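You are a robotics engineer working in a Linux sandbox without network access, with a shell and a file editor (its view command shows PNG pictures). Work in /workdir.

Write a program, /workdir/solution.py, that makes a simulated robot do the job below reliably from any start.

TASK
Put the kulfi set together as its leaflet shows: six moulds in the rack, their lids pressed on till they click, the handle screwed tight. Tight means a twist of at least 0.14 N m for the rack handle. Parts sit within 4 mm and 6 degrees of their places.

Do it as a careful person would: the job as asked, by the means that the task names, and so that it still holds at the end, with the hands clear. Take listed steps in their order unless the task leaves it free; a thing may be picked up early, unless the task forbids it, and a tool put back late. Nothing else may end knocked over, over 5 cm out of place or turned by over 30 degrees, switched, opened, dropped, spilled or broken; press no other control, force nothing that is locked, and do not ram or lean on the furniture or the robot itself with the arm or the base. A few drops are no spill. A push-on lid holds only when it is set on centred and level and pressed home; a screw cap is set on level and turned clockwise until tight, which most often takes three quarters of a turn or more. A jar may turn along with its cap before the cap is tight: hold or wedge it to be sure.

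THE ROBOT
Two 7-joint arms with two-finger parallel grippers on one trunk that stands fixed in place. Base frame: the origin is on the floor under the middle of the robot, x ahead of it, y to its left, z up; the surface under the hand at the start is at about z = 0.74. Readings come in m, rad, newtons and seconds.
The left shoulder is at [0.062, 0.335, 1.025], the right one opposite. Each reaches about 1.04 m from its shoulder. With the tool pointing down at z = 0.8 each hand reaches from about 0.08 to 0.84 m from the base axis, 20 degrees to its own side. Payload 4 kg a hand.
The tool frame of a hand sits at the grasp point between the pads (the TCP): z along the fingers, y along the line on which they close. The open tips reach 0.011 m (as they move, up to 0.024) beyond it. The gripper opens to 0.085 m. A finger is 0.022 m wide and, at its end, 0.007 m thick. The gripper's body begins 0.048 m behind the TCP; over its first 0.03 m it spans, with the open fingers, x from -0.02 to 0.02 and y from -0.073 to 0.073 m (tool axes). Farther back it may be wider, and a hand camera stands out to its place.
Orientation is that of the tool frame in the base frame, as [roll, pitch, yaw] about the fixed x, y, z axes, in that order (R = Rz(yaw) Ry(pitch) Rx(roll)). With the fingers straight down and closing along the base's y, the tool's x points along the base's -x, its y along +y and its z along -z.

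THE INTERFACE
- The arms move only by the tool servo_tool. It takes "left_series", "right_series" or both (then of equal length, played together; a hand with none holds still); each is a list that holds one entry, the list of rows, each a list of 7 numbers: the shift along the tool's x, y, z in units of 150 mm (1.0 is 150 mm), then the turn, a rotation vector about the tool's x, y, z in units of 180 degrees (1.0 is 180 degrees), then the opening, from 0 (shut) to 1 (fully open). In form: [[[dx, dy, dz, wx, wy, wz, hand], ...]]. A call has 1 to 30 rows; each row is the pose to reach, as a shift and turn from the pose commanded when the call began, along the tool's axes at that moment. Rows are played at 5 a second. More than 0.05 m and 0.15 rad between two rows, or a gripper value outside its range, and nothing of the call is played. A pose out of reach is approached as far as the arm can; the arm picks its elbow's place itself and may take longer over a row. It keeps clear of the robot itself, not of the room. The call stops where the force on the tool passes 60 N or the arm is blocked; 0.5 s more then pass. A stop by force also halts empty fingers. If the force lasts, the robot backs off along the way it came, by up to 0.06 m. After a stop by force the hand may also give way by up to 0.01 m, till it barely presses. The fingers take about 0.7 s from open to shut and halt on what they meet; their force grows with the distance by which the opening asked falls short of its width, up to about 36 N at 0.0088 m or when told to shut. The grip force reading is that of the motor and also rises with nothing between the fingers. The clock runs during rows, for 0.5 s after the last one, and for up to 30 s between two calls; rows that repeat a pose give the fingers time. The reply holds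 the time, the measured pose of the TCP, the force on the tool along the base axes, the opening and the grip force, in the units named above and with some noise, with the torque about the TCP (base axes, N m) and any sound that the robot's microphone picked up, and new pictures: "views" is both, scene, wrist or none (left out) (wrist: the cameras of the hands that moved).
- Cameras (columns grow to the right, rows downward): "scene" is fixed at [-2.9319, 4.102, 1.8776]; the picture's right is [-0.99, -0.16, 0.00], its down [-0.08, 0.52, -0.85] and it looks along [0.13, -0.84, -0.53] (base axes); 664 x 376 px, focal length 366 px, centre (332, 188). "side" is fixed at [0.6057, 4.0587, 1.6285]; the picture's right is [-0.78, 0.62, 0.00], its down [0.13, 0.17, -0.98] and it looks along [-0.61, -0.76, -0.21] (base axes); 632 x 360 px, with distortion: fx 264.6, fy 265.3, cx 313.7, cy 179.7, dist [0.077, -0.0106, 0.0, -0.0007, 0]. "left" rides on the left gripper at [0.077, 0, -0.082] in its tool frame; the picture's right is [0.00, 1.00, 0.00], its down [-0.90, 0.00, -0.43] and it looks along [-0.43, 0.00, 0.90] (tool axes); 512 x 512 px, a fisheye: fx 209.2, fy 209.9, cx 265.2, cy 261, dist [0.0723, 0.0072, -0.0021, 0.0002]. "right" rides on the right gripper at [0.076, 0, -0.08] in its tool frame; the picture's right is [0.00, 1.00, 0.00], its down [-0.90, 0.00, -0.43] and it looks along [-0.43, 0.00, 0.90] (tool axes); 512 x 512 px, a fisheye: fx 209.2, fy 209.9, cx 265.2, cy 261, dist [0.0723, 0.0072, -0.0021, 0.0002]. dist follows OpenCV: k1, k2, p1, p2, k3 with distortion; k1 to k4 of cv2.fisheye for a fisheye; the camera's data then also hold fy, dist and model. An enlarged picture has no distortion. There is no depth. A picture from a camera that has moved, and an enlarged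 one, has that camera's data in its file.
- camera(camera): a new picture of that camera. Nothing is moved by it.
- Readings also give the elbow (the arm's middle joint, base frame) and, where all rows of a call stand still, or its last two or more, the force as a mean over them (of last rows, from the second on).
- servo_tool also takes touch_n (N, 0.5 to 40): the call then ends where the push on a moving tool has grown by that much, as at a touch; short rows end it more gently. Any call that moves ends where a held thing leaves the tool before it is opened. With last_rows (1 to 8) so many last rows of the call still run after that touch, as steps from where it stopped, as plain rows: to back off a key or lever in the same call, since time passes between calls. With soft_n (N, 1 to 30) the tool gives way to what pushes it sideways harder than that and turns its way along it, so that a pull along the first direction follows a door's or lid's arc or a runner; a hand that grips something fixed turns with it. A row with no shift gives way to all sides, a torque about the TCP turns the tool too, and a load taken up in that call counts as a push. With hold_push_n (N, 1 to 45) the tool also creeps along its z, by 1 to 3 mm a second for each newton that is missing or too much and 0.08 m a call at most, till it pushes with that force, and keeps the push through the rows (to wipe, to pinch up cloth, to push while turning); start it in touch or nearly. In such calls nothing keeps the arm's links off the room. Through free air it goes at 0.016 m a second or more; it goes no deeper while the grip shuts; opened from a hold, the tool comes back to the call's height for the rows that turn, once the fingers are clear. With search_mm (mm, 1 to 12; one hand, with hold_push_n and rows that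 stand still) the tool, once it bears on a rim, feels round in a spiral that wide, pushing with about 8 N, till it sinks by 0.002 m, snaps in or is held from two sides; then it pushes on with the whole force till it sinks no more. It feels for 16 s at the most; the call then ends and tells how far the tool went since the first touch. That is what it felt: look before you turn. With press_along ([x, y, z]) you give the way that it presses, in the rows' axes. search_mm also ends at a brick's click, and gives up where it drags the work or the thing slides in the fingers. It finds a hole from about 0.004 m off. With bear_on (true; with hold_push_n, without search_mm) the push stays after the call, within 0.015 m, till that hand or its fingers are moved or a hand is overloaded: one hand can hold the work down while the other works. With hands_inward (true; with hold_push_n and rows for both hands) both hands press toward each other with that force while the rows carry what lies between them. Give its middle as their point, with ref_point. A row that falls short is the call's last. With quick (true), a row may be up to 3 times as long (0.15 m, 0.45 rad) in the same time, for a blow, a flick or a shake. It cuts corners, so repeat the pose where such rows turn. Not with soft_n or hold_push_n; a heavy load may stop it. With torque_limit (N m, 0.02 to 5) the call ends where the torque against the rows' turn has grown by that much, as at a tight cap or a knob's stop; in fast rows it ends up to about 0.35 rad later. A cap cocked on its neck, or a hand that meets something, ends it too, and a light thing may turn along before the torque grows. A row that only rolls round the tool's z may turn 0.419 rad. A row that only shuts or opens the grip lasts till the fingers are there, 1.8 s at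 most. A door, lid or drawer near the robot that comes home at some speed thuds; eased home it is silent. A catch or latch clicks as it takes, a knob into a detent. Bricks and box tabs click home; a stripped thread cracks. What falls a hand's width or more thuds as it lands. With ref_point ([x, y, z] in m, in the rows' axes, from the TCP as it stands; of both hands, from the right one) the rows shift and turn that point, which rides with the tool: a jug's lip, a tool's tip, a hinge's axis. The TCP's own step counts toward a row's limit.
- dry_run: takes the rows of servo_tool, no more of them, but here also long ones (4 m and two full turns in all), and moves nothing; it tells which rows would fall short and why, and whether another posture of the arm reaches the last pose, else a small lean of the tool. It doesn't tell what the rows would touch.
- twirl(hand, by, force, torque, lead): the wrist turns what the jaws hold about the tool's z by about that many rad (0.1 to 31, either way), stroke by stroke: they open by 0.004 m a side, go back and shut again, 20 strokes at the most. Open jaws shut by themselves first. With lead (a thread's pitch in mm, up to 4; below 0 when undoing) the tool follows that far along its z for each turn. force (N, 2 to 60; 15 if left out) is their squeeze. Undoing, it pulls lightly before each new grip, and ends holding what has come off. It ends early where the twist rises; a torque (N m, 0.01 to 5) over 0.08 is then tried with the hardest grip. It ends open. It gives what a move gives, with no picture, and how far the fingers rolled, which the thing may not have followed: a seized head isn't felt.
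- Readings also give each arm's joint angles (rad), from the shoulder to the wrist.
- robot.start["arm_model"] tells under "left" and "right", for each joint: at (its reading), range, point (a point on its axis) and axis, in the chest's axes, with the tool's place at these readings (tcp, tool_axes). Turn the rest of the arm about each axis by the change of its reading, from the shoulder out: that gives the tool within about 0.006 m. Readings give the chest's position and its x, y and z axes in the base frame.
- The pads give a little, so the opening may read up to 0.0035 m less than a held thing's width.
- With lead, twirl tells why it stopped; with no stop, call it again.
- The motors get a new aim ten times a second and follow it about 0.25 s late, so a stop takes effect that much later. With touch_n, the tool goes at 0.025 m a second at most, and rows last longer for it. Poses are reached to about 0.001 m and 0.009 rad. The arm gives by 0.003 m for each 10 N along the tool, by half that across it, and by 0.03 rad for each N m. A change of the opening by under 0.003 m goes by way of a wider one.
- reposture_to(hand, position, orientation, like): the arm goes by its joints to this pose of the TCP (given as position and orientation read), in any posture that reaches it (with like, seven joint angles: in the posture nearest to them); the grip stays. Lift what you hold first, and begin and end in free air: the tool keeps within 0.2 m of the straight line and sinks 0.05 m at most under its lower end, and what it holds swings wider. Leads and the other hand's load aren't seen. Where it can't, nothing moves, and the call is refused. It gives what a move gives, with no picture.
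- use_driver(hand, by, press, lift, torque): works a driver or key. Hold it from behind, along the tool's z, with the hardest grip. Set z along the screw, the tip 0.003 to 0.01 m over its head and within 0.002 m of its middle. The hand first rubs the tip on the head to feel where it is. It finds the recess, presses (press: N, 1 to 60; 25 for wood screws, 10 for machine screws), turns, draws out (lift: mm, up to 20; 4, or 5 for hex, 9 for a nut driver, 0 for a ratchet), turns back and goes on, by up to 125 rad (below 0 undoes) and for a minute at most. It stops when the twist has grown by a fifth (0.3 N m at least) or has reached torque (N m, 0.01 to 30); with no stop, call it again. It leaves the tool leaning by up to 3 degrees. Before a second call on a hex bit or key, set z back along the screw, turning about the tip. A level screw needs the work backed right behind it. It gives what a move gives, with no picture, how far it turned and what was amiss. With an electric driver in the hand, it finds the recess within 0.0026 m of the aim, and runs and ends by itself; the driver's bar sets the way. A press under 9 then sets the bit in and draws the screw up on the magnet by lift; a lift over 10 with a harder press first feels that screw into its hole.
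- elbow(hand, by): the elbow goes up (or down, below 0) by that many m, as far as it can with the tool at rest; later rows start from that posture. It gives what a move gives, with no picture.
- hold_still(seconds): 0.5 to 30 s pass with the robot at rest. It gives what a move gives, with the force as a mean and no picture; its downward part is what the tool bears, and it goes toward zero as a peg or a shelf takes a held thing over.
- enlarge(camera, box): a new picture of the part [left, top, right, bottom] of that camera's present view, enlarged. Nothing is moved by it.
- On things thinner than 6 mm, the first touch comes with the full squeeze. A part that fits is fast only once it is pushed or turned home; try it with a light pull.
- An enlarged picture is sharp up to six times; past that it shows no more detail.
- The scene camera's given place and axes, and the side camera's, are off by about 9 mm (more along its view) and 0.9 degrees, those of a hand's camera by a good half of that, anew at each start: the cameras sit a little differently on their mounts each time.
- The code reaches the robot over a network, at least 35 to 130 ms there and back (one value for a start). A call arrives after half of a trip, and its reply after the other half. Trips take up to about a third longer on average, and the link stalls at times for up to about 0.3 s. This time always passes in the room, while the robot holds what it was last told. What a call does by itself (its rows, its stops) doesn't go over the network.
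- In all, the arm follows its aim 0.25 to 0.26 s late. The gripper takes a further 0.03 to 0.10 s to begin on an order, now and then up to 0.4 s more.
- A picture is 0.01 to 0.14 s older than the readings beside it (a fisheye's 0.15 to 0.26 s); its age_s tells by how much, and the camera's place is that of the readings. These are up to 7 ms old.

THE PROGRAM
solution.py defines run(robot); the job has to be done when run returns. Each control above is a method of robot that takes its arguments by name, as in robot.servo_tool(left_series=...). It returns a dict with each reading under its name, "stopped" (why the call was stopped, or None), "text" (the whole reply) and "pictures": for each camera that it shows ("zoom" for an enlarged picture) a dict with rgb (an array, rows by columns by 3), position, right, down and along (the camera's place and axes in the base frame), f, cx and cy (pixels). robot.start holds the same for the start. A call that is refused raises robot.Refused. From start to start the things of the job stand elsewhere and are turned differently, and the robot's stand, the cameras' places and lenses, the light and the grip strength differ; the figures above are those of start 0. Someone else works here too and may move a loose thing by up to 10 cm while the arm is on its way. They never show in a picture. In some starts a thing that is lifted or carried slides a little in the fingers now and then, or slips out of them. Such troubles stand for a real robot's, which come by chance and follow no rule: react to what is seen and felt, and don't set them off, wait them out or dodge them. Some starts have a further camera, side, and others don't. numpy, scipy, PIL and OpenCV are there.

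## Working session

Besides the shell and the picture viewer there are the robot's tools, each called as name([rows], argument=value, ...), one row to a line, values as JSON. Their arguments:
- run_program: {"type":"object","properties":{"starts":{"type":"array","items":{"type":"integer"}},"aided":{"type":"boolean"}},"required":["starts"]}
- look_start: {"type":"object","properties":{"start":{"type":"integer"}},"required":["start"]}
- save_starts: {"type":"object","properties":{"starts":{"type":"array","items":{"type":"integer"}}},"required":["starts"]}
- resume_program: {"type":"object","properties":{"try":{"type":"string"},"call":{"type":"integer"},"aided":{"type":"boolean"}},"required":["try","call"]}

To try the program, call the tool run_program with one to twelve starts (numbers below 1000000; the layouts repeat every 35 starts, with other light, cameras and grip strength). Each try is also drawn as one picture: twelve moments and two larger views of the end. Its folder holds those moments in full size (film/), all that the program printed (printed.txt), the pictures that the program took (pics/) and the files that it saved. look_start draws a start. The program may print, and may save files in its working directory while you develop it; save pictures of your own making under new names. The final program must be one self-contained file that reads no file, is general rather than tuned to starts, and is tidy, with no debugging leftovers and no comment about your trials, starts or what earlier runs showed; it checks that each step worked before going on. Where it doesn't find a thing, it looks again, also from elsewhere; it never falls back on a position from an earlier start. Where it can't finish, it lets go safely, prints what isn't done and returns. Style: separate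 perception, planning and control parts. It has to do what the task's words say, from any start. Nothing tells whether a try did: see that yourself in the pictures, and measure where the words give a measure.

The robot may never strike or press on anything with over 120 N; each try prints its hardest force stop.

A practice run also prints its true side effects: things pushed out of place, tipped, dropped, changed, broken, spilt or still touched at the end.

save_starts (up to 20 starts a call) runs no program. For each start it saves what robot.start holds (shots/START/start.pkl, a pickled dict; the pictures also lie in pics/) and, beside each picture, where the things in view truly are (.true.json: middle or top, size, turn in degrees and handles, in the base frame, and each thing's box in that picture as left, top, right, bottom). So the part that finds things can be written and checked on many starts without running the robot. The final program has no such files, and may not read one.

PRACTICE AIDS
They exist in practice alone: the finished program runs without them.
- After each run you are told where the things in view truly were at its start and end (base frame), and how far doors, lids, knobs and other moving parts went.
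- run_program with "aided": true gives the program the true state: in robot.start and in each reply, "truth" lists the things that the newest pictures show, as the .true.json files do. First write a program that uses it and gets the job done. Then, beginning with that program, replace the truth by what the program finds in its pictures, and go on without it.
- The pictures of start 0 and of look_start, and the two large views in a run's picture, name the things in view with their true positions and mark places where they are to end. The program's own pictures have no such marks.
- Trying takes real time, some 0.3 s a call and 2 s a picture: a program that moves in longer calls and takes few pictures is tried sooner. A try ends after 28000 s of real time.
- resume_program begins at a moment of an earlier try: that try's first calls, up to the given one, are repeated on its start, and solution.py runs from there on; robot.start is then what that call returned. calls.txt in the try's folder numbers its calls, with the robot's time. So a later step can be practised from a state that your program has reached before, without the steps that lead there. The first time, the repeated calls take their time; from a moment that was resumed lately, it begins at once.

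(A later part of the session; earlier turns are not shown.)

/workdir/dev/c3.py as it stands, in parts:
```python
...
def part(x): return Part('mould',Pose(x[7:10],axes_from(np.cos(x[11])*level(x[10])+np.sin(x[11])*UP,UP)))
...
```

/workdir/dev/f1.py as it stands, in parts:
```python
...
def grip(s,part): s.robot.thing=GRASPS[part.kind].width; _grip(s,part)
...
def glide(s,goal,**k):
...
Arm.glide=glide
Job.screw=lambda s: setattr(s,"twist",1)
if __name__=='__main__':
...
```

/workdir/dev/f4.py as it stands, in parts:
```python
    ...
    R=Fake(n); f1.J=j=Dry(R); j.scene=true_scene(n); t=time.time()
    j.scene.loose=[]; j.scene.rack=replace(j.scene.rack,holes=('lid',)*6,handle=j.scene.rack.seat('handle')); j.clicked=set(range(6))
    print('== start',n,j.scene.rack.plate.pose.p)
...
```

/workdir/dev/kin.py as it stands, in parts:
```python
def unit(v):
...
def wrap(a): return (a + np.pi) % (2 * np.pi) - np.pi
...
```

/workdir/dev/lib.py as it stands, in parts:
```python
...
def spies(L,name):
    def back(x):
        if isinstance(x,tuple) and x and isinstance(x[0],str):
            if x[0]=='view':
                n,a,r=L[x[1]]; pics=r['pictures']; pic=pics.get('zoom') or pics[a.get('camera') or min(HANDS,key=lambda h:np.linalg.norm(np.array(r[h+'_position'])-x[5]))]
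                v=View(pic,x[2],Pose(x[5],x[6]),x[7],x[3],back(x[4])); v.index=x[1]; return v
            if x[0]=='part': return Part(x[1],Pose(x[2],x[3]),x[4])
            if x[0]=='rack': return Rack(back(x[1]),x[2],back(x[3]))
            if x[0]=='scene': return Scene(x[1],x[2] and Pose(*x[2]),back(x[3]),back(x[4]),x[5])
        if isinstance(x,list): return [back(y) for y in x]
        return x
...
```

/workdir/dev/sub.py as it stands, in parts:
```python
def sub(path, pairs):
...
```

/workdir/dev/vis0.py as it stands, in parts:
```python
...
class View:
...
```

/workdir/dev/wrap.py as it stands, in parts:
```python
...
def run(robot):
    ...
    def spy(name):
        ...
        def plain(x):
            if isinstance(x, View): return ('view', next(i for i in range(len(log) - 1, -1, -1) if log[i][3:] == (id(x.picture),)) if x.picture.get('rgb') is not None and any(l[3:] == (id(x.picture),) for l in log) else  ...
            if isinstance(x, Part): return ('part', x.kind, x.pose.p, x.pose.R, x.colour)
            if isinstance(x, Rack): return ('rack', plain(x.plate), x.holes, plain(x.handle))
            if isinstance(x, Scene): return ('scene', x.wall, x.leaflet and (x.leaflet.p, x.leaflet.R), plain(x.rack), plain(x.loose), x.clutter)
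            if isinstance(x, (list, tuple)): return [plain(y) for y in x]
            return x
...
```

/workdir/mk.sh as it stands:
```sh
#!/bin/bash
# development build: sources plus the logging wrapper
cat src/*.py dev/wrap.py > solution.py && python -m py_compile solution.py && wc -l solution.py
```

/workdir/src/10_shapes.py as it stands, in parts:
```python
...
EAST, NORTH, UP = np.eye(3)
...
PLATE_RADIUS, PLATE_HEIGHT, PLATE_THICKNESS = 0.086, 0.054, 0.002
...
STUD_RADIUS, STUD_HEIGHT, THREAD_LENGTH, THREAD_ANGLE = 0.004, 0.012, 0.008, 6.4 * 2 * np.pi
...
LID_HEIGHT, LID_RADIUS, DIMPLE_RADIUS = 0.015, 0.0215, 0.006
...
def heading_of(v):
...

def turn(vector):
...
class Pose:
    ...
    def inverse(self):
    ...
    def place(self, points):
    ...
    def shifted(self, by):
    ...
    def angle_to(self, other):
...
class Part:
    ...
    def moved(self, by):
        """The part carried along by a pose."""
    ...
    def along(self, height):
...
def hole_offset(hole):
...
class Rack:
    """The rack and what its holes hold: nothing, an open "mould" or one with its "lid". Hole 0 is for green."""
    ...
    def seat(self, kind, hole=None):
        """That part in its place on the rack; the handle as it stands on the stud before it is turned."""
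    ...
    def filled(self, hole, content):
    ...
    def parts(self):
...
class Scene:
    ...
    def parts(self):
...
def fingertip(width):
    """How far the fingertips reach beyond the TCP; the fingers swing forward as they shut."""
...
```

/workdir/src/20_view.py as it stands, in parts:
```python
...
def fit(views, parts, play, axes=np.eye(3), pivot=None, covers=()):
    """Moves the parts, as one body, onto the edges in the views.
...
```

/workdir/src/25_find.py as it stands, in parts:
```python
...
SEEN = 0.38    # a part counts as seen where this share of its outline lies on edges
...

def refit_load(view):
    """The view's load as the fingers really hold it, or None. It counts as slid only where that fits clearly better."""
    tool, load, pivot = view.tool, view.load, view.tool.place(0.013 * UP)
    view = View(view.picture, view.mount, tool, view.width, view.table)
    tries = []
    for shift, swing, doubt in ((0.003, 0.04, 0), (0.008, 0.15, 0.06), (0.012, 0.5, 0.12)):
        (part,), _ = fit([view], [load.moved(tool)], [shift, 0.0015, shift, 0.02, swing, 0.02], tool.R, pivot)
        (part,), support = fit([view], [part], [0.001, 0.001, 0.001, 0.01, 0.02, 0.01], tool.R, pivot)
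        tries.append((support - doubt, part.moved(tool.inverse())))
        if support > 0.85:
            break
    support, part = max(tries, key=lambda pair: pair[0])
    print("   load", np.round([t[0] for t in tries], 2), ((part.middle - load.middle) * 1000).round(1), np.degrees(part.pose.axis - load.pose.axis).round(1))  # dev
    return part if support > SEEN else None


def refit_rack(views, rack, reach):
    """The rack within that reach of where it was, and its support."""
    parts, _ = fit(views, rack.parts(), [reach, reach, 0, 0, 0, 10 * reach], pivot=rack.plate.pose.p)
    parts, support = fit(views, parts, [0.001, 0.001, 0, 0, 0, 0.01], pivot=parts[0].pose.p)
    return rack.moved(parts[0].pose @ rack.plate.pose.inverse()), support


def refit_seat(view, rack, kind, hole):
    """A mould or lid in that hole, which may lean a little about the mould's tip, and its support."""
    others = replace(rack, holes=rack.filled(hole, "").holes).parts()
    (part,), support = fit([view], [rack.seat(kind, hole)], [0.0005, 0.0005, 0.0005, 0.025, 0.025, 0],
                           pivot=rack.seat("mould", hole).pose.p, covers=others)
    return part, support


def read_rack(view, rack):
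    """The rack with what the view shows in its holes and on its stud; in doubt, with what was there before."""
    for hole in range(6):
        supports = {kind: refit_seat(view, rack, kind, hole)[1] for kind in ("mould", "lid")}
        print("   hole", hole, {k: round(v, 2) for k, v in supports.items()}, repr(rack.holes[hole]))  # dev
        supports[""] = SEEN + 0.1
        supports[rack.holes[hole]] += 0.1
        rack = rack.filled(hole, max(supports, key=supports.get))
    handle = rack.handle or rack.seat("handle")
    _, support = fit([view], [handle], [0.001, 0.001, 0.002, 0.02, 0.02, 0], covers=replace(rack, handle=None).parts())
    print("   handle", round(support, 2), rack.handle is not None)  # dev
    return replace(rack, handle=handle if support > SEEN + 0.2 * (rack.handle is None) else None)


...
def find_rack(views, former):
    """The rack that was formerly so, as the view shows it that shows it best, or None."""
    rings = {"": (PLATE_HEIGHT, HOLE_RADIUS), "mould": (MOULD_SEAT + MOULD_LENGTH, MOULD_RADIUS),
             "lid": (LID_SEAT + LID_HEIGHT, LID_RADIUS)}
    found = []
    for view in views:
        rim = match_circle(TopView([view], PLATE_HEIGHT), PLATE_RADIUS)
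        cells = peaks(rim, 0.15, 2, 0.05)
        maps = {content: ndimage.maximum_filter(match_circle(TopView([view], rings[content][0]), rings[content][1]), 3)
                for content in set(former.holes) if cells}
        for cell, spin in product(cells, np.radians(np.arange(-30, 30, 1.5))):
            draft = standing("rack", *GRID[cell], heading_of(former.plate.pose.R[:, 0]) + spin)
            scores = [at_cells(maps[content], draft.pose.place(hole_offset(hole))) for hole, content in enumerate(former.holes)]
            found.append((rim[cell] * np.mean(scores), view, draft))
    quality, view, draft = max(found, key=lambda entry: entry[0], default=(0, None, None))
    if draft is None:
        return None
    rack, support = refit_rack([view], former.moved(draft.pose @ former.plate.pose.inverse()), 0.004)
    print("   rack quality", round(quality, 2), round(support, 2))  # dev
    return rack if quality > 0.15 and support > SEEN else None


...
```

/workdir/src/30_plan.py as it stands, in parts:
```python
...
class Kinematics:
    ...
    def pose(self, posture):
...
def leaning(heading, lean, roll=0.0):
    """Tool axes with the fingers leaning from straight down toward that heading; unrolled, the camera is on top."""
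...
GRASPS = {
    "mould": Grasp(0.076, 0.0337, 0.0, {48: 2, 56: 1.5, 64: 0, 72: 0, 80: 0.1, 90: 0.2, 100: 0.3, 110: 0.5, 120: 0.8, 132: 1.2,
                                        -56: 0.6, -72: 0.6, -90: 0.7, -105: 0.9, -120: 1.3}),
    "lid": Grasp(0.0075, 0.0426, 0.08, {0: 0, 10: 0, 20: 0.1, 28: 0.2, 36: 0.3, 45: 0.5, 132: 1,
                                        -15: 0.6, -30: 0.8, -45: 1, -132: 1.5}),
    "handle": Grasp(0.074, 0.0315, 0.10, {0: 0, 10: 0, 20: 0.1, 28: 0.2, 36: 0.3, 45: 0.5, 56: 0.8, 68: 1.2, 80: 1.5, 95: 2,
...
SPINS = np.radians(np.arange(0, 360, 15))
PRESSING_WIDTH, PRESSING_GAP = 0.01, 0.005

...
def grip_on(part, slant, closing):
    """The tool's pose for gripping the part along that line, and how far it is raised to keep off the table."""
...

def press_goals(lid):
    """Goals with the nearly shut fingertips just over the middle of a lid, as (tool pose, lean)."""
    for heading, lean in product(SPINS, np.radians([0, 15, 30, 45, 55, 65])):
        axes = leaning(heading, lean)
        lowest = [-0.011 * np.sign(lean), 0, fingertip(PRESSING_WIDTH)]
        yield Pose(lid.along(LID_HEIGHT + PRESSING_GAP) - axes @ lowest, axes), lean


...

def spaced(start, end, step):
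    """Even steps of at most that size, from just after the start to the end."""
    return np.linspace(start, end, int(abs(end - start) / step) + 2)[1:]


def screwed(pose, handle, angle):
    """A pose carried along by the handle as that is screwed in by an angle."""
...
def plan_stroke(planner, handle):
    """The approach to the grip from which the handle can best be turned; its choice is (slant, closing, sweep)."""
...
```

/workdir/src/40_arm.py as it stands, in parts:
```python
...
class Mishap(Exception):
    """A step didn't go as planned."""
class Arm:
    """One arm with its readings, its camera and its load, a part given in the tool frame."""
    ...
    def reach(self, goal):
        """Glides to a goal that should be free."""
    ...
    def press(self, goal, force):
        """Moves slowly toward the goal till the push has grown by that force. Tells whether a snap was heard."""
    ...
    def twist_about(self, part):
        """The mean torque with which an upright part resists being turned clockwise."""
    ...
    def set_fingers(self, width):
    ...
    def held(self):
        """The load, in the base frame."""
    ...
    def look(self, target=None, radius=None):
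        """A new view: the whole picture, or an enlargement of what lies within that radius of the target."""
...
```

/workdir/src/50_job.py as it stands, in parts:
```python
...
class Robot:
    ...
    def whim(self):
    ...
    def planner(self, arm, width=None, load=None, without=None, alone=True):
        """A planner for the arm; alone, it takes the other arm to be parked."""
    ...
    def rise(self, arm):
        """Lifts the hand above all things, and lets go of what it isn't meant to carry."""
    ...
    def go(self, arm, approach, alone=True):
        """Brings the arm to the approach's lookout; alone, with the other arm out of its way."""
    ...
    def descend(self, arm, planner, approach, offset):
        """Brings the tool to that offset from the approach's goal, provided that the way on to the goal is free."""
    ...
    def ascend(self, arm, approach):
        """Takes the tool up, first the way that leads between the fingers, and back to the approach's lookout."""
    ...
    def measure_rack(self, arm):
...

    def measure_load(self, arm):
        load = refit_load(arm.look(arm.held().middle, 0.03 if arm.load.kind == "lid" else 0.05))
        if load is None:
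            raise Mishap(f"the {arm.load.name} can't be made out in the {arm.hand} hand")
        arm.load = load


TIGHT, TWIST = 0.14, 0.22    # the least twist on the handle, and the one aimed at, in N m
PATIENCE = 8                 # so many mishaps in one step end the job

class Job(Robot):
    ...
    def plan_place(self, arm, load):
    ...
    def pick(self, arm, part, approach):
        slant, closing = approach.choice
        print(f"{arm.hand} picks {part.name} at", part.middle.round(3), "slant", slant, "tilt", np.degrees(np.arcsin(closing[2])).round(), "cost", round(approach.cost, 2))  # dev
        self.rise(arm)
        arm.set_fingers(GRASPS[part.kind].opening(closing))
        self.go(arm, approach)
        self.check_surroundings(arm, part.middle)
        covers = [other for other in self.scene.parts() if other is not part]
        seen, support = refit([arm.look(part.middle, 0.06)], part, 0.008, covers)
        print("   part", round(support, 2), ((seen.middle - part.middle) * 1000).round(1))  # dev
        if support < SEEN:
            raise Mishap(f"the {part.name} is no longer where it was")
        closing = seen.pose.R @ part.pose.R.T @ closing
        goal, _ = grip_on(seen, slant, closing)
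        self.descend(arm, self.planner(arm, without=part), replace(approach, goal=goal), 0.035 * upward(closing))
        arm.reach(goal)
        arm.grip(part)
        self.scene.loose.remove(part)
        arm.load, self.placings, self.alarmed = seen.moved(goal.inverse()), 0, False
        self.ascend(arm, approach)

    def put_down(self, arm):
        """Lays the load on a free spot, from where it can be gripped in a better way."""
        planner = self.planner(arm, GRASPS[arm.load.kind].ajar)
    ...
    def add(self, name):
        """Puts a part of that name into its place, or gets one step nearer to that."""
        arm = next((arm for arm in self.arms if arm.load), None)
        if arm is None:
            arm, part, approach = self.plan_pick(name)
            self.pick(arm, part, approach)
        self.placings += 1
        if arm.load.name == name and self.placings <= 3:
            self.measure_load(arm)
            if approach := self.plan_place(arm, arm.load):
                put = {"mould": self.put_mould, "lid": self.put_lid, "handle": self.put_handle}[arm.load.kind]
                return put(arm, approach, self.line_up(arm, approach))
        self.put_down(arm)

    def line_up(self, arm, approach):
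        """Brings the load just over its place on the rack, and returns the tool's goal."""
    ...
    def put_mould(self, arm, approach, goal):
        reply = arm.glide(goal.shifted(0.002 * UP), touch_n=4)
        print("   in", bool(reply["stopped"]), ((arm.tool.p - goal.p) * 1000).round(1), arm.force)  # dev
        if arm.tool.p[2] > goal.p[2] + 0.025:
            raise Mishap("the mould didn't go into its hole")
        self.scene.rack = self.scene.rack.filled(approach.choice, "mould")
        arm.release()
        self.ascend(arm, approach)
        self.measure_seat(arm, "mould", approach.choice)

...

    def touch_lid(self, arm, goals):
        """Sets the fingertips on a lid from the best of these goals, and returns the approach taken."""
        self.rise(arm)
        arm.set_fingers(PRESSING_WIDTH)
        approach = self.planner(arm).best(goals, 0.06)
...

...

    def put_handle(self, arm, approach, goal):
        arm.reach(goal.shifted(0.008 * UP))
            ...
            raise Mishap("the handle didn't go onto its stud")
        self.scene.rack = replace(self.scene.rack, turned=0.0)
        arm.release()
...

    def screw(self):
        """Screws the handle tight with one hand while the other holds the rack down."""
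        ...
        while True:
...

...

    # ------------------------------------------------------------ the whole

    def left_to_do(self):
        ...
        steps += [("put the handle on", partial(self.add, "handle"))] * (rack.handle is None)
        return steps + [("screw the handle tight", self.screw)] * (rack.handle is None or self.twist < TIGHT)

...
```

```bash
cd /workdir; cat > dev/ed.py <<'EOF'
from sub import sub
sub('/workdir/src/25_find.py',[
(('def refit_load(view):','def refit_seat('),'''def refit_load(view):
    """The view's load as the fingers really hold it. It counts as slid only where that fits clearly better."""
    tool, pivot, best, bar = view.tool, view.tool.place(0.013 * UP), view.load, 0
    load, view = view.load.moved(tool), View(view.picture, view.mount, tool, view.width, view.table)
    for shift, swing, least in ((0.003, 0.04, SEEN), (0.008, 0.15, 0.6), (0.012, 0.5, 0.68)):
        (part,), _ = fit([view], [load], [shift, 0.0015, shift, 0.02, swing, 0.02], tool.R, pivot)
        (part,), support = fit([view], [part], [0.001, 0.001, 0.001, 0.01, 0.02, 0.01], tool.R, pivot)
        print("   load", round(support, 2), ((part.middle - load.middle) @ tool.R * 1000).round(1), np.degrees((part.pose.axis - load.pose.axis) @ tool.R).round(1), "taken" * bool(support > max(least, bar)))  # dev
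        if support > max(least, bar):
            best, bar = part.moved(tool.inverse()), support + 0.06
        if bar > 0.9:
            break
    return best


def refit_rack(views, rack, reach):
    """The rack within that reach of where it was, and its support. What it holds may lean, so the plate decides."""
    (plate, *held), rough = fit(views, rack.parts(), [reach, reach, 0, 0, 0, 10 * reach], pivot=rack.plate.pose.p)
    (plate,), fine = fit(views, [plate], [0.0015, 0.0015, 0, 0, 0, 0.01], covers=held)
    return replace(rack, plate=plate), max(rough, fine)


'''),
('''    _, support = fit([view], [handle], [0.001, 0.001, 0.002, 0.02, 0.02, 0], covers=replace(rack, handle=None).parts())''',
 '''    _, support = fit([view], [handle], [0.001, 0.001, 0.002, 0.02, 0.02, 0], covers=replace(rack, turned=None).parts())'''),
('replace(rack, handle=handle if support > SEEN + 0.2 * (rack.handle is None) else None)','replace(rack, turned=(rack.turned or 0.0) if support > SEEN + 0.2 * (rack.handle is None) else None)'),
('others = replace(rack, holes=rack.filled(hole, "").holes).parts()','others = rack.filled(hole, "").parts()'),
('former.moved(draft.pose @ former.plate.pose.inverse())','replace(former, plate=draft)'),
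])
sub('/workdir/src/30_plan.py',[
('PRESSING_WIDTH, PRESSING_GAP = 0.01, 0.005','PRESSING_WIDTH, PRESSING_GAP = 0.002, 0.005'),
(('def press_goals(lid):','def spaced('),'''def fingertips_over(point, heading, lean):
    """The tool's pose with the lower edge of the shut fingertips just over a point."""
    axes = leaning(heading, lean)
    return Pose(point + PRESSING_GAP * UP - axes @ [-0.011 * np.sign(lean), 0, fingertip(PRESSING_WIDTH)], axes)


def press_goals(lid):
    """Goals from which the fingertips can press on the middle of a lid."""
    for heading, lean in product(SPINS, np.radians([0, 15, 30, 45])):
        yield fingertips_over(lid.along(LID_HEIGHT), heading, lean), 3 * lean, None


def holding_goals(rack):
    """Goals from which the fingertips can hold the plate's rim down, between two moulds, leaving room round the handle."""
    for gap, skew, lean in product(range(6), (-0.3, -0.15, 0, 0.15, 0.3), np.radians([42, 50, 58, 66])):
        outward = rack.plate.pose.R @ unit(hole_offset(gap + 0.5))
        point = rack.plate.along(PLATE_HEIGHT) + (PLATE_RADIUS - 0.008) * outward
        yield fingertips_over(point, heading_of(-outward) + skew, lean), abs(skew) - 1.5 * lean, None


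'''),
])
sub('/workdir/src/50_job.py',[
(('    def measure_load(self, arm):','TIGHT, TWIST'),'''    def measure_load(self, arm):
        arm.load = refit_load(arm.look(arm.held().middle, 0.03 if arm.load.kind == "lid" else 0.05))


'''),
('TIGHT, TWIST = 0.14, 0.22    # the least twist on the handle, and the one aimed at, in N m',
 'FREE_TWIST, TWIST = 0.08, 0.23    # in N m: the most that a free thread needs, and what is asked for with a margin'),
('PATIENCE = 8                 #','PATIENCE = 8                      #'),
('''        self.ascend(arm, approach)

    def put_down(''','''        self.ascend(arm, approach)
        self.measure_load(arm)

    def put_down('''),
('''        if arm.load.name == name and self.placings <= 3:
            self.measure_load(arm)
            if approach := self.plan_place(arm, arm.load):
                put = {"mould": self.put_mould, "lid": self.put_lid, "handle": self.put_handle}[arm.load.kind]
                return put(arm, approach, self.line_up(arm, approach))
        self.put_down(arm)
''','''        approach = arm.load.name == name and self.placings <= 3 and self.plan_place(arm, arm.load)
        if approach:
            put = {"mould": self.put_mould, "lid": self.put_lid, "handle": self.put_handle}[arm.load.kind]
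            put(arm, approach, self.line_up(arm, approach))
        else:
            self.put_down(arm)
'''),
(('        reply = arm.glide(goal.shifted(0.002 * UP), touch_n=4)','        self.scene.rack = self.scene.rack.filled(approach.choice, "mould")'),
'''        arm.reach(goal.shifted(0.014 * UP))
        arm.press(goal.shifted(-0.002 * UP), 2.5)
        print("   in", ((arm.tool.p - goal.p) * 1000).round(1), arm.force)  # dev
        if arm.tool.p[2] > goal.p[2] + 0.004:
            raise Mishap("the mould didn't go all the way into its hole")
'''),
(('    def touch_lid(self','    def put_handle('),'''    def poise(self, arm, goals):
        """Brings the shut fingertips near the best of these goals on the rack. Returns the approach, ending in touch."""
        self.rise(arm)
        arm.set_fingers(PRESSING_WIDTH)
        approach = self.planner(arm).best(goals, 0.06)
        self.go(arm, approach)
        before = self.scene.rack.plate.pose
        self.measure_rack(arm)
        approach = replace(approach, goal=self.scene.rack.plate.pose @ before.inverse() @ approach.goal)
        self.descend(arm, self.planner(arm), approach, 0.01 * UP)
        return replace(approach, goal=approach.goal.shifted(-PRESSING_GAP * UP))

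    def press_home(self, hole):
        """Presses a lid that hasn't clicked with the fingertips; one that was home already sits low and stays silent."""
        lid = self.scene.rack.seat("lid", hole)
        arm = min((arm for arm in self.arms if arm.load is None),
                  key=lambda arm: np.linalg.norm(lid.middle - arm.kinematics.shoulder) + 0.3 * self.whim())
        approach = self.poise(arm, press_goals(lid))
        clicked = arm.press(approach.goal.shifted(-0.01 * UP), 25)
        height = arm.tool.p[2] - approach.goal.p[2]
        print("   press home", hole, clicked, round(height * 1000, 1), arm.force)  # dev
        arm.glide(approach.hover)
        if not clicked and abs(height) > 0.002:
            raise Mishap(f"the {lid.name} doesn't click")
        self.clicked.add(hole)

'''),
(('    def screw(self):','    # ------------------------------------------------------------ the whole'),'''    def hold_rack(self, arm):
        """Bears down on the rack's plate, so that it can't turn. Returns the approach taken."""
        approach = self.poise(arm, holding_goals(self.scene.rack))
        arm.press(approach.goal.shifted(-0.005 * UP), 3)
        arm.play([arm.tool] * 8, hold_push_n=12, bear_on=True, press_along=(-UP @ arm.tool.R).tolist())
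        print("   hold", arm.hand, ((arm.tool.p - approach.goal.p) * 1000).round(1), arm.force, arm.tool.axis, arm.posture.round(1))  # dev
        if arm.force[2] < 6 or abs(arm.tool.p[2] - approach.goal.p[2]) > 0.006:
            raise Mishap(f"the {arm.hand} hand doesn't bear on the rack")
        return approach

    def screw(self):
        """Screws the handle tight with one hand while the other holds the rack down."""
        arm, holder = self.arms[::-1 if self.setbacks % 3 == 2 else 1]
        hold = self.hold_rack(holder)
        self.rise(arm)
        arm.set_fingers(GRASPS["handle"].ajar)
        handle = self.scene.rack.handle
        approach = plan_stroke(self.planner(arm, without=handle, alone=False), handle)
        self.go(arm, approach, alone=False)
        slant, closing, sweep = approach.choice
        print("   stroke", approach.choice, arm.posture.round(1))  # dev
        self.measure_rack(arm)
        approach = replace(approach, goal=grip_on(self.scene.rack.handle, slant, closing)[0])
        self.descend(arm, self.planner(arm, without=self.scene.rack.handle, alone=False), approach, 0.03 * UP)
        for _ in range(int(1.5 * THREAD_ANGLE / sweep)):
            start, _ = grip_on(self.scene.rack.handle, slant, closing)
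            arm.reach(start)
            angle = self.stroke(arm, sweep)
            if self.twist >= TWIST:
                break
            arm.play([screwed(start, self.scene.rack.handle, back) for back in spaced(angle, 0, 0.13)])
        self.ascend(arm, approach)
        self.ascend(holder, hold)
        if self.twist < TWIST:
            raise Mishap("the handle doesn't get tight")
        if self.scene.rack.turned < 0.6 * THREAD_ANGLE:
            self.twist = 0.0
            raise Mishap("the handle binds before it is down")

    def stroke(self, arm, sweep):
        """Grips the handle, turns it by up to the sweep and lets go. Returns the angle.

        It goes slowly near the thread's end, and once the thread resists it feels the twist after each small step.
        """
        rack = self.scene.rack
        arm.grip(rack.handle)
        start, angle = arm.tool, 0.0
        print("   grip", ((start.place(0.013 * UP) - rack.handle.along(0.074)) * 1000).round(1), arm.force, arm.torque, arm.width)  # dev
        doubts = 0
        while angle < sweep - 0.05 and self.twist < TWIST:
            if doubts or self.twist > FREE_TWIST:
                arm.play([screwed(start, rack.handle, angle + more) for more in (0.02, 0.04, 0.04)])
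                angle, doubts = angle + 0.04, max(0, doubts - 1)
            else:
                free = THREAD_ANGLE - 3.5 - rack.turned
                steps = spaced(angle, min(sweep, free), 0.13) if free > angle + 0.3 else spaced(angle, sweep, 0.03)[:30]
                stopped = arm.play([screwed(start, rack.handle, step) for step in steps], torque_limit=FREE_TWIST)["stopped"]
                angle, doubts = (arm.tool.angle_to(start), 3) if stopped else (steps[-1], 0)
            self.twist = arm.twist_about(rack.handle)
            print("   turn", round(angle, 2), round(arm.tool.angle_to(start), 2), "left", round(THREAD_ANGLE - rack.turned - angle, 2), doubts, "twist", round(self.twist, 3), arm.force)  # dev
        self.scene.rack = replace(rack, turned=rack.turned + angle)
        arm.set_fingers(GRASPS["handle"].ajar)
        return angle

'''),
('self.twist < TIGHT)','self.twist < TWIST)'),
])
sub('/workdir/dev/wrap.py',[("x.holes, plain(x.handle))","x.holes, x.turned)")])
sub('/workdir/dev/lib.py',[("Rack(back(x[1]),x[2],back(x[3]))","Rack(back(x[1]),x[2],0.0 if isinstance(x[3],tuple) else x[3])")])
sub('/workdir/dev/f1.py',[('Job.screw=lambda s: setattr(s,"twist",1)','''Arm.twist_about=lambda s,part: 0.25*bool(J.scene.rack.turned>36)
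_play=Arm.play
def play(s,poses,**k):
    r=_play(s,poses,**k); s.force=np.array([0,0,12.]); return r
Arm.play=play'''),('(12,3)','(12,3,2.5)')])
sub('/workdir/dev/f4.py',[("handle=j.scene.rack.seat('handle')","turned=0.0")])
EOF
cd dev; python ed.py; grep -n "left_wrist_force\|^    def camera" fake.py; timeout 550 python f4.py 0 1 2 3 4 5 6 7 8 9 10 11 12 13 14 15 16 17 18 19 2>&1 | grep -v "grip\|turn " | cut -c1-170
```

```text
22:    def camera(s,camera): return dict(s.r,pictures=s.start['pictures'])
== start 0 [ 0.646 -0.131  0.74 ]
   hold left [ 0. -0. -1.] [ 0.  0. 12.] [ 0.1399 -0.9028 -0.4067] [-0.3  1.3 -0.8  1.6 -1.   0.4  2.4]
   stroke (0, array([-0.5  ,  0.866,  0.   ]), np.float64(3.0000000000000004)) [ 0.3  0.8  0.   0.8 -0.   1.5  0.2]
holder x [ 0.1025 -0.6612  0.7431] [-0.1  0.9 -0.5  1.6 -0.8  0.6  1.9] sim 199 s, calls 79, cpu 4
== start 1 [ 0.574 -0.186  0.74 ]
   hold left [ 0. -0. -1.] [ 0.  0. 12.] [-0.3125 -0.8585 -0.4067] [-0.   1.5 -0.8  0.8 -0.4  1.1  1.9]
   stroke (0, array([-0.2588,  0.9659,  0.    ]), np.float64(3.0000000000000004)) [ 0.3  0.6  0.   1.2 -0.   1.3 -0. ]
holder x [-0.2289 -0.6288  0.7431] [ 0.   1.2 -0.7  0.9 -0.2  1.2  1.7] sim 197 s, calls 79, cpu 4
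== start 2 [ 0.534 -0.128  0.74 ]
   hold left [ 0.  0. -1.] [ 0.  0. 12.] [-0.4485 -0.7958 -0.4067] [-0.   1.5 -0.8  0.7 -0.3  1.4  1.9]
   stroke (0, array([-0.5  ,  0.866,  0.   ]), np.float64(3.0000000000000004)) [ 0.4  0.5  0.   1.3 -0.   1.3  0.1]
holder x [-0.3285 -0.5829  0.7431] [ 0.   1.2 -0.7  0.7 -0.2  1.5  1.8] sim 196 s, calls 79, cpu 4
== start 3 [ 0.618 -0.113  0.74 ]
   hold left [-0. -0. -1.] [ 0.  0. 12.] [-0.2335 -0.8832 -0.4067] [-0.1  1.5 -0.8  0.7 -0.4  1.2  1.9]
   stroke (0, array([-0.5  ,  0.866,  0.   ]), np.float64(3.0000000000000004)) [ 0.4  0.7  0.   0.9 -0.   1.5  0.2]
holder x [-0.1711 -0.6469  0.7431] [-0.1  1.2 -0.7  0.7 -0.2  1.3  1.7] sim 199 s, calls 79, cpu 5
== start 4 [ 0.625 -0.129  0.74 ]
   hold left [ 0.  0. -1.] [ 0.  0. 12.] [ 0.1113 -0.9067 -0.4067] [-0.4  1.4 -1.   1.5 -0.5  0.4  2. ]
   stroke (0, array([-0.2588,  0.9659,  0.    ]), np.float64(3.0000000000000004)) [ 0.3  0.8  0.   0.9 -0.   1.5 -0.1]
holder x [ 0.0815 -0.6641  0.7431] [-0.2  0.9 -0.7  1.5 -0.4  0.6  1.6] sim 198 s, calls 79, cpu 4
== start 5 [ 0.62  -0.173  0.74 ]
   hold left [ 0. -0. -1.] [ 0.  0. 12.] [-0.3035 -0.8616 -0.4067] [ 0.1  1.6 -0.6  0.4 -0.5  1.4  1.9]
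   stroke (0, array([-0.2588,  0.9659,  0.    ]), np.float64(3.0000000000000004)) [ 0.3  0.7  0.   1.  -0.   1.4 -0. ]
holder x [-0.2223 -0.6311  0.7431] [ 0.1  1.3 -0.5  0.4 -0.4  1.5  1.7] sim 198 s, calls 79, cpu 4
== start 6 [ 0.499 -0.181  0.74 ]
   hold left [ 0. -0. -1.] [ 0.  0. 12.] [-0.4705 -0.7831 -0.4067] [ 0.   1.5 -0.8  0.9 -0.3  1.3  2. ]
   stroke (0, array([-0.2588,  0.9659,  0.    ]), np.float64(3.0000000000000004)) [ 0.3  0.4  0.   1.5 -0.   1.2 -0.1]
holder x [-0.3446 -0.5736  0.7431] [ 0.1  1.2 -0.7  0.9 -0.2  1.3  1.8] sim 197 s, calls 79, cpu 5
== start 7 [ 0.65  -0.143  0.74 ]
   hold left [-0. -0. -1.] [ 0.  0. 12.] [-0.187  -0.8942 -0.4067] [ 0.   1.5 -0.6  0.6 -0.6  1.3  1.9]
   stroke (0, array([-0.2588,  0.9659,  0.    ]), np.float64(3.0000000000000004)) [ 0.3  0.8  0.   0.8 -0.   1.5 -0. ]
holder x [-0.137  -0.655   0.7431] [ 0.   1.2 -0.4  0.6 -0.4  1.4  1.7] sim 199 s, calls 79, cpu 4
== start 8 [ 0.43  -0.163  0.74 ]
   hold left [ 0.  0. -1.] [ 0.  0. 12.] [-0.6324 -0.6592 -0.4067] [ 0.2  1.5 -0.8  0.7 -0.3  1.5  2. ]
   stroke (0, array([-0.5  ,  0.866,  0.   ]), np.float64(3.0000000000000004)) [ 0.4  0.3  0.   1.7 -0.   1.1  0.1]
holder x [-0.4632 -0.4829  0.7431] [ 0.2  1.3 -0.7  0.7 -0.1  1.6  1.8] sim 197 s, calls 79, cpu 4
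== start 9 [ 0.567 -0.182  0.74 ]
   hold left [-0.  0. -1.] [ 0.  0. 12.] [-0.0508 -0.9121 -0.4067] [-0.3  1.6 -1.3  1.5  0.5  0.4  1.2]
   stroke (0, array([-0.2588,  0.9659,  0.    ]), np.float64(3.0000000000000004)) [ 0.3  0.6  0.   1.3 -0.   1.3 -0. ]
holder x [-0.0372 -0.6681  0.7431] [-0.3  1.2 -1.2  1.5  0.5  0.6  1. ] sim 200 s, calls 80, cpu 4
== start 10 [ 0.719 -0.122  0.74 ]
   hold left [ 0. -0. -1.] [ 0.  0. 12.] [-0.0289 -0.9131 -0.4067] [-0.   1.5 -0.6  0.6 -0.6  1.2  1.9]
   stroke (8, array([-0.9659,  0.2588,  0.    ]), np.float64(2.8000000000000003)) [ 0.2  1.  -0.2  0.5  0.1  1.6  1. ]
holder x [-0.0211 -0.6688  0.7431] [ 0.   1.2 -0.4  0.6 -0.5  1.3  1.6] sim 202 s, calls 84, cpu 2
== start 11 [ 0.577 -0.138  0.74 ]
   hold left [ 0.  0. -1.] [ 0.  0. 12.] [-0.3629 -0.8384 -0.4067] [-0.   1.5 -0.8  0.7 -0.3  1.4  1.9]
   stroke (0, array([-0.2588,  0.9659,  0.    ]), np.float64(3.0000000000000004)) [ 0.4  0.6  0.   1.2 -0.   1.4 -0.1]
holder x [-0.2658 -0.6141  0.7431] [ 0.   1.3 -0.7  0.7 -0.2  1.4  1.7] sim 197 s, calls 79, cpu 5
== start 12 [ 0.621 -0.242  0.74 ]
   hold left [ 0. -0. -1.] [ 0.  0. 12.] [ 0.357  -0.8409 -0.4067] [ 0.8  1.1  0.4  1.8 -2.4  1.1  2.6]
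   stroke (0, array([-0.2588,  0.9659,  0.    ]), np.float64(3.0000000000000004)) [ 0.2  0.7  0.   1.1 -0.   1.4  0.1]
holder x [ 0.2615 -0.6159  0.7431] [ 0.8  0.8  0.5  1.8 -1.8  0.8  2.1] sim 201 s, calls 80, cpu 4
== start 13 [ 0.618 -0.213  0.74 ]
   hold left [-0.  0. -1.] [ 0.  0. 12.] [-0.2642 -0.8745 -0.4067] [ 0.2  1.6 -0.6  0.4 -0.6  1.3  1.8]
   stroke (0, array([-0.2588,  0.9659,  0.    ]), np.float64(3.0000000000000004)) [ 0.2  0.7  0.   1.1 -0.   1.4  0.1]
holder x [-0.1935 -0.6405  0.7431] [ 0.2  1.3 -0.4  0.4 -0.4  1.4  1.6] sim 198 s, calls 79, cpu 4
== start 14 [ 0.652 -0.109  0.74 ]
   hold left [-0.  0. -1.] [ 0.  0. 12.] [-0.0159 -0.9134 -0.4067] [-0.3  1.4 -0.8  1.2 -0.5  0.8  2. ]
   stroke (0, array([-0.5  ,  0.866,  0.   ]), np.float64(3.0000000000000004)) [ 0.4  0.9  0.   0.7 -0.   1.6  0.2]
holder x [-0.0117 -0.669   0.7431] [-0.2  1.  -0.6  1.2 -0.4  0.9  1.7] sim 199 s, calls 79, cpu 4
== start 15 [ 0.578 -0.147  0.74 ]
   hold left [-0.  0. -1.] [ 0.  0. 12.] [-0.3334 -0.8505 -0.4067] [-0.   1.5 -0.8  0.7 -0.3  1.3  1.9]
   stroke (0, array([-0.2588,  0.9659,  0.    ]), np.float64(3.0000000000000004)) [ 0.3  0.6  0.   1.2 -0.   1.3 -0.1]
holder x [-0.2442 -0.623   0.7431] [-0.   1.2 -0.7  0.7 -0.2  1.3  1.7] sim 198 s, calls 79, cpu 4
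== start 16 [ 0.579 -0.229  0.74 ]
   hold left [-0.  0. -1.] [ 0.  0. 12.] [-0.2055 -0.8901 -0.4067] [-0.   1.4 -0.8  1.  -0.5  0.9  1.9]
   stroke (0, array([-0.2588,  0.9659,  0.    ]), np.float64(3.0000000000000004)) [ 0.2  0.6  0.   1.3 -0.   1.3  0.1]
holder x [-0.1505 -0.652   0.7431] [ 0.1  1.1 -0.6  1.  -0.3  1.   1.6] sim 197 s, calls 79, cpu 4
== start 17 [ 0.628 -0.121  0.74 ]
   hold left [ 0. -0. -1.] [ 0.  0. 12.] [-0.2427 -0.8807 -0.4067] [-0.1  1.5 -0.8  0.7 -0.4  1.3  1.9]
   stroke (0, array([-0.5  ,  0.866,  0.   ]), np.float64(3.0000000000000004)) [ 0.4  0.8  0.   0.9 -0.   1.5  0.2]
holder x [-0.1778 -0.6451  0.7431] [-0.1  1.2 -0.7  0.7 -0.2  1.3  1.7] sim 199 s, calls 79, cpu 4
== start 18 [ 0.494 -0.125  0.74 ]
   hold left [-0. -0. -1.] [ 0.  0. 12.] [-0.2364 -0.8824 -0.4067] [-0.3  1.3 -0.8  1.5 -0.5  0.8  2.1]
   stroke (0, array([-0.5  ,  0.866,  0.   ]), np.float64(3.0000000000000004)) [ 0.4  0.5  0.   1.5 -0.   1.2  0.1]
holder x [-0.1732 -0.6463  0.7431] [-0.2  1.  -0.7  1.5 -0.4  0.9  1.8] sim 196 s, calls 79, cpu 4
== start 19 [ 0.751 -0.116  0.74 ]
   hold left [-0. -0. -1.] [ 0.  0. 12.] [ 0.2794 -0.8698 -0.4067] [-0.2  1.3 -0.8  1.4 -1.   0.4  2.3]
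   stroke (32, array([-1.,  0.,  0.]), np.float64(2.4)) [-0.1  1.1 -0.2  0.4 -0.4  1.6  1.5]
holder x [ 0.2047 -0.6371  0.7431] [-0.1  0.9 -0.4  1.4 -0.8  0.6  1.7] sim 237 s, calls 101, cpu 4
```

```bash
cd /workdir; ./mk.sh
```

```text
1842 solution.py
```

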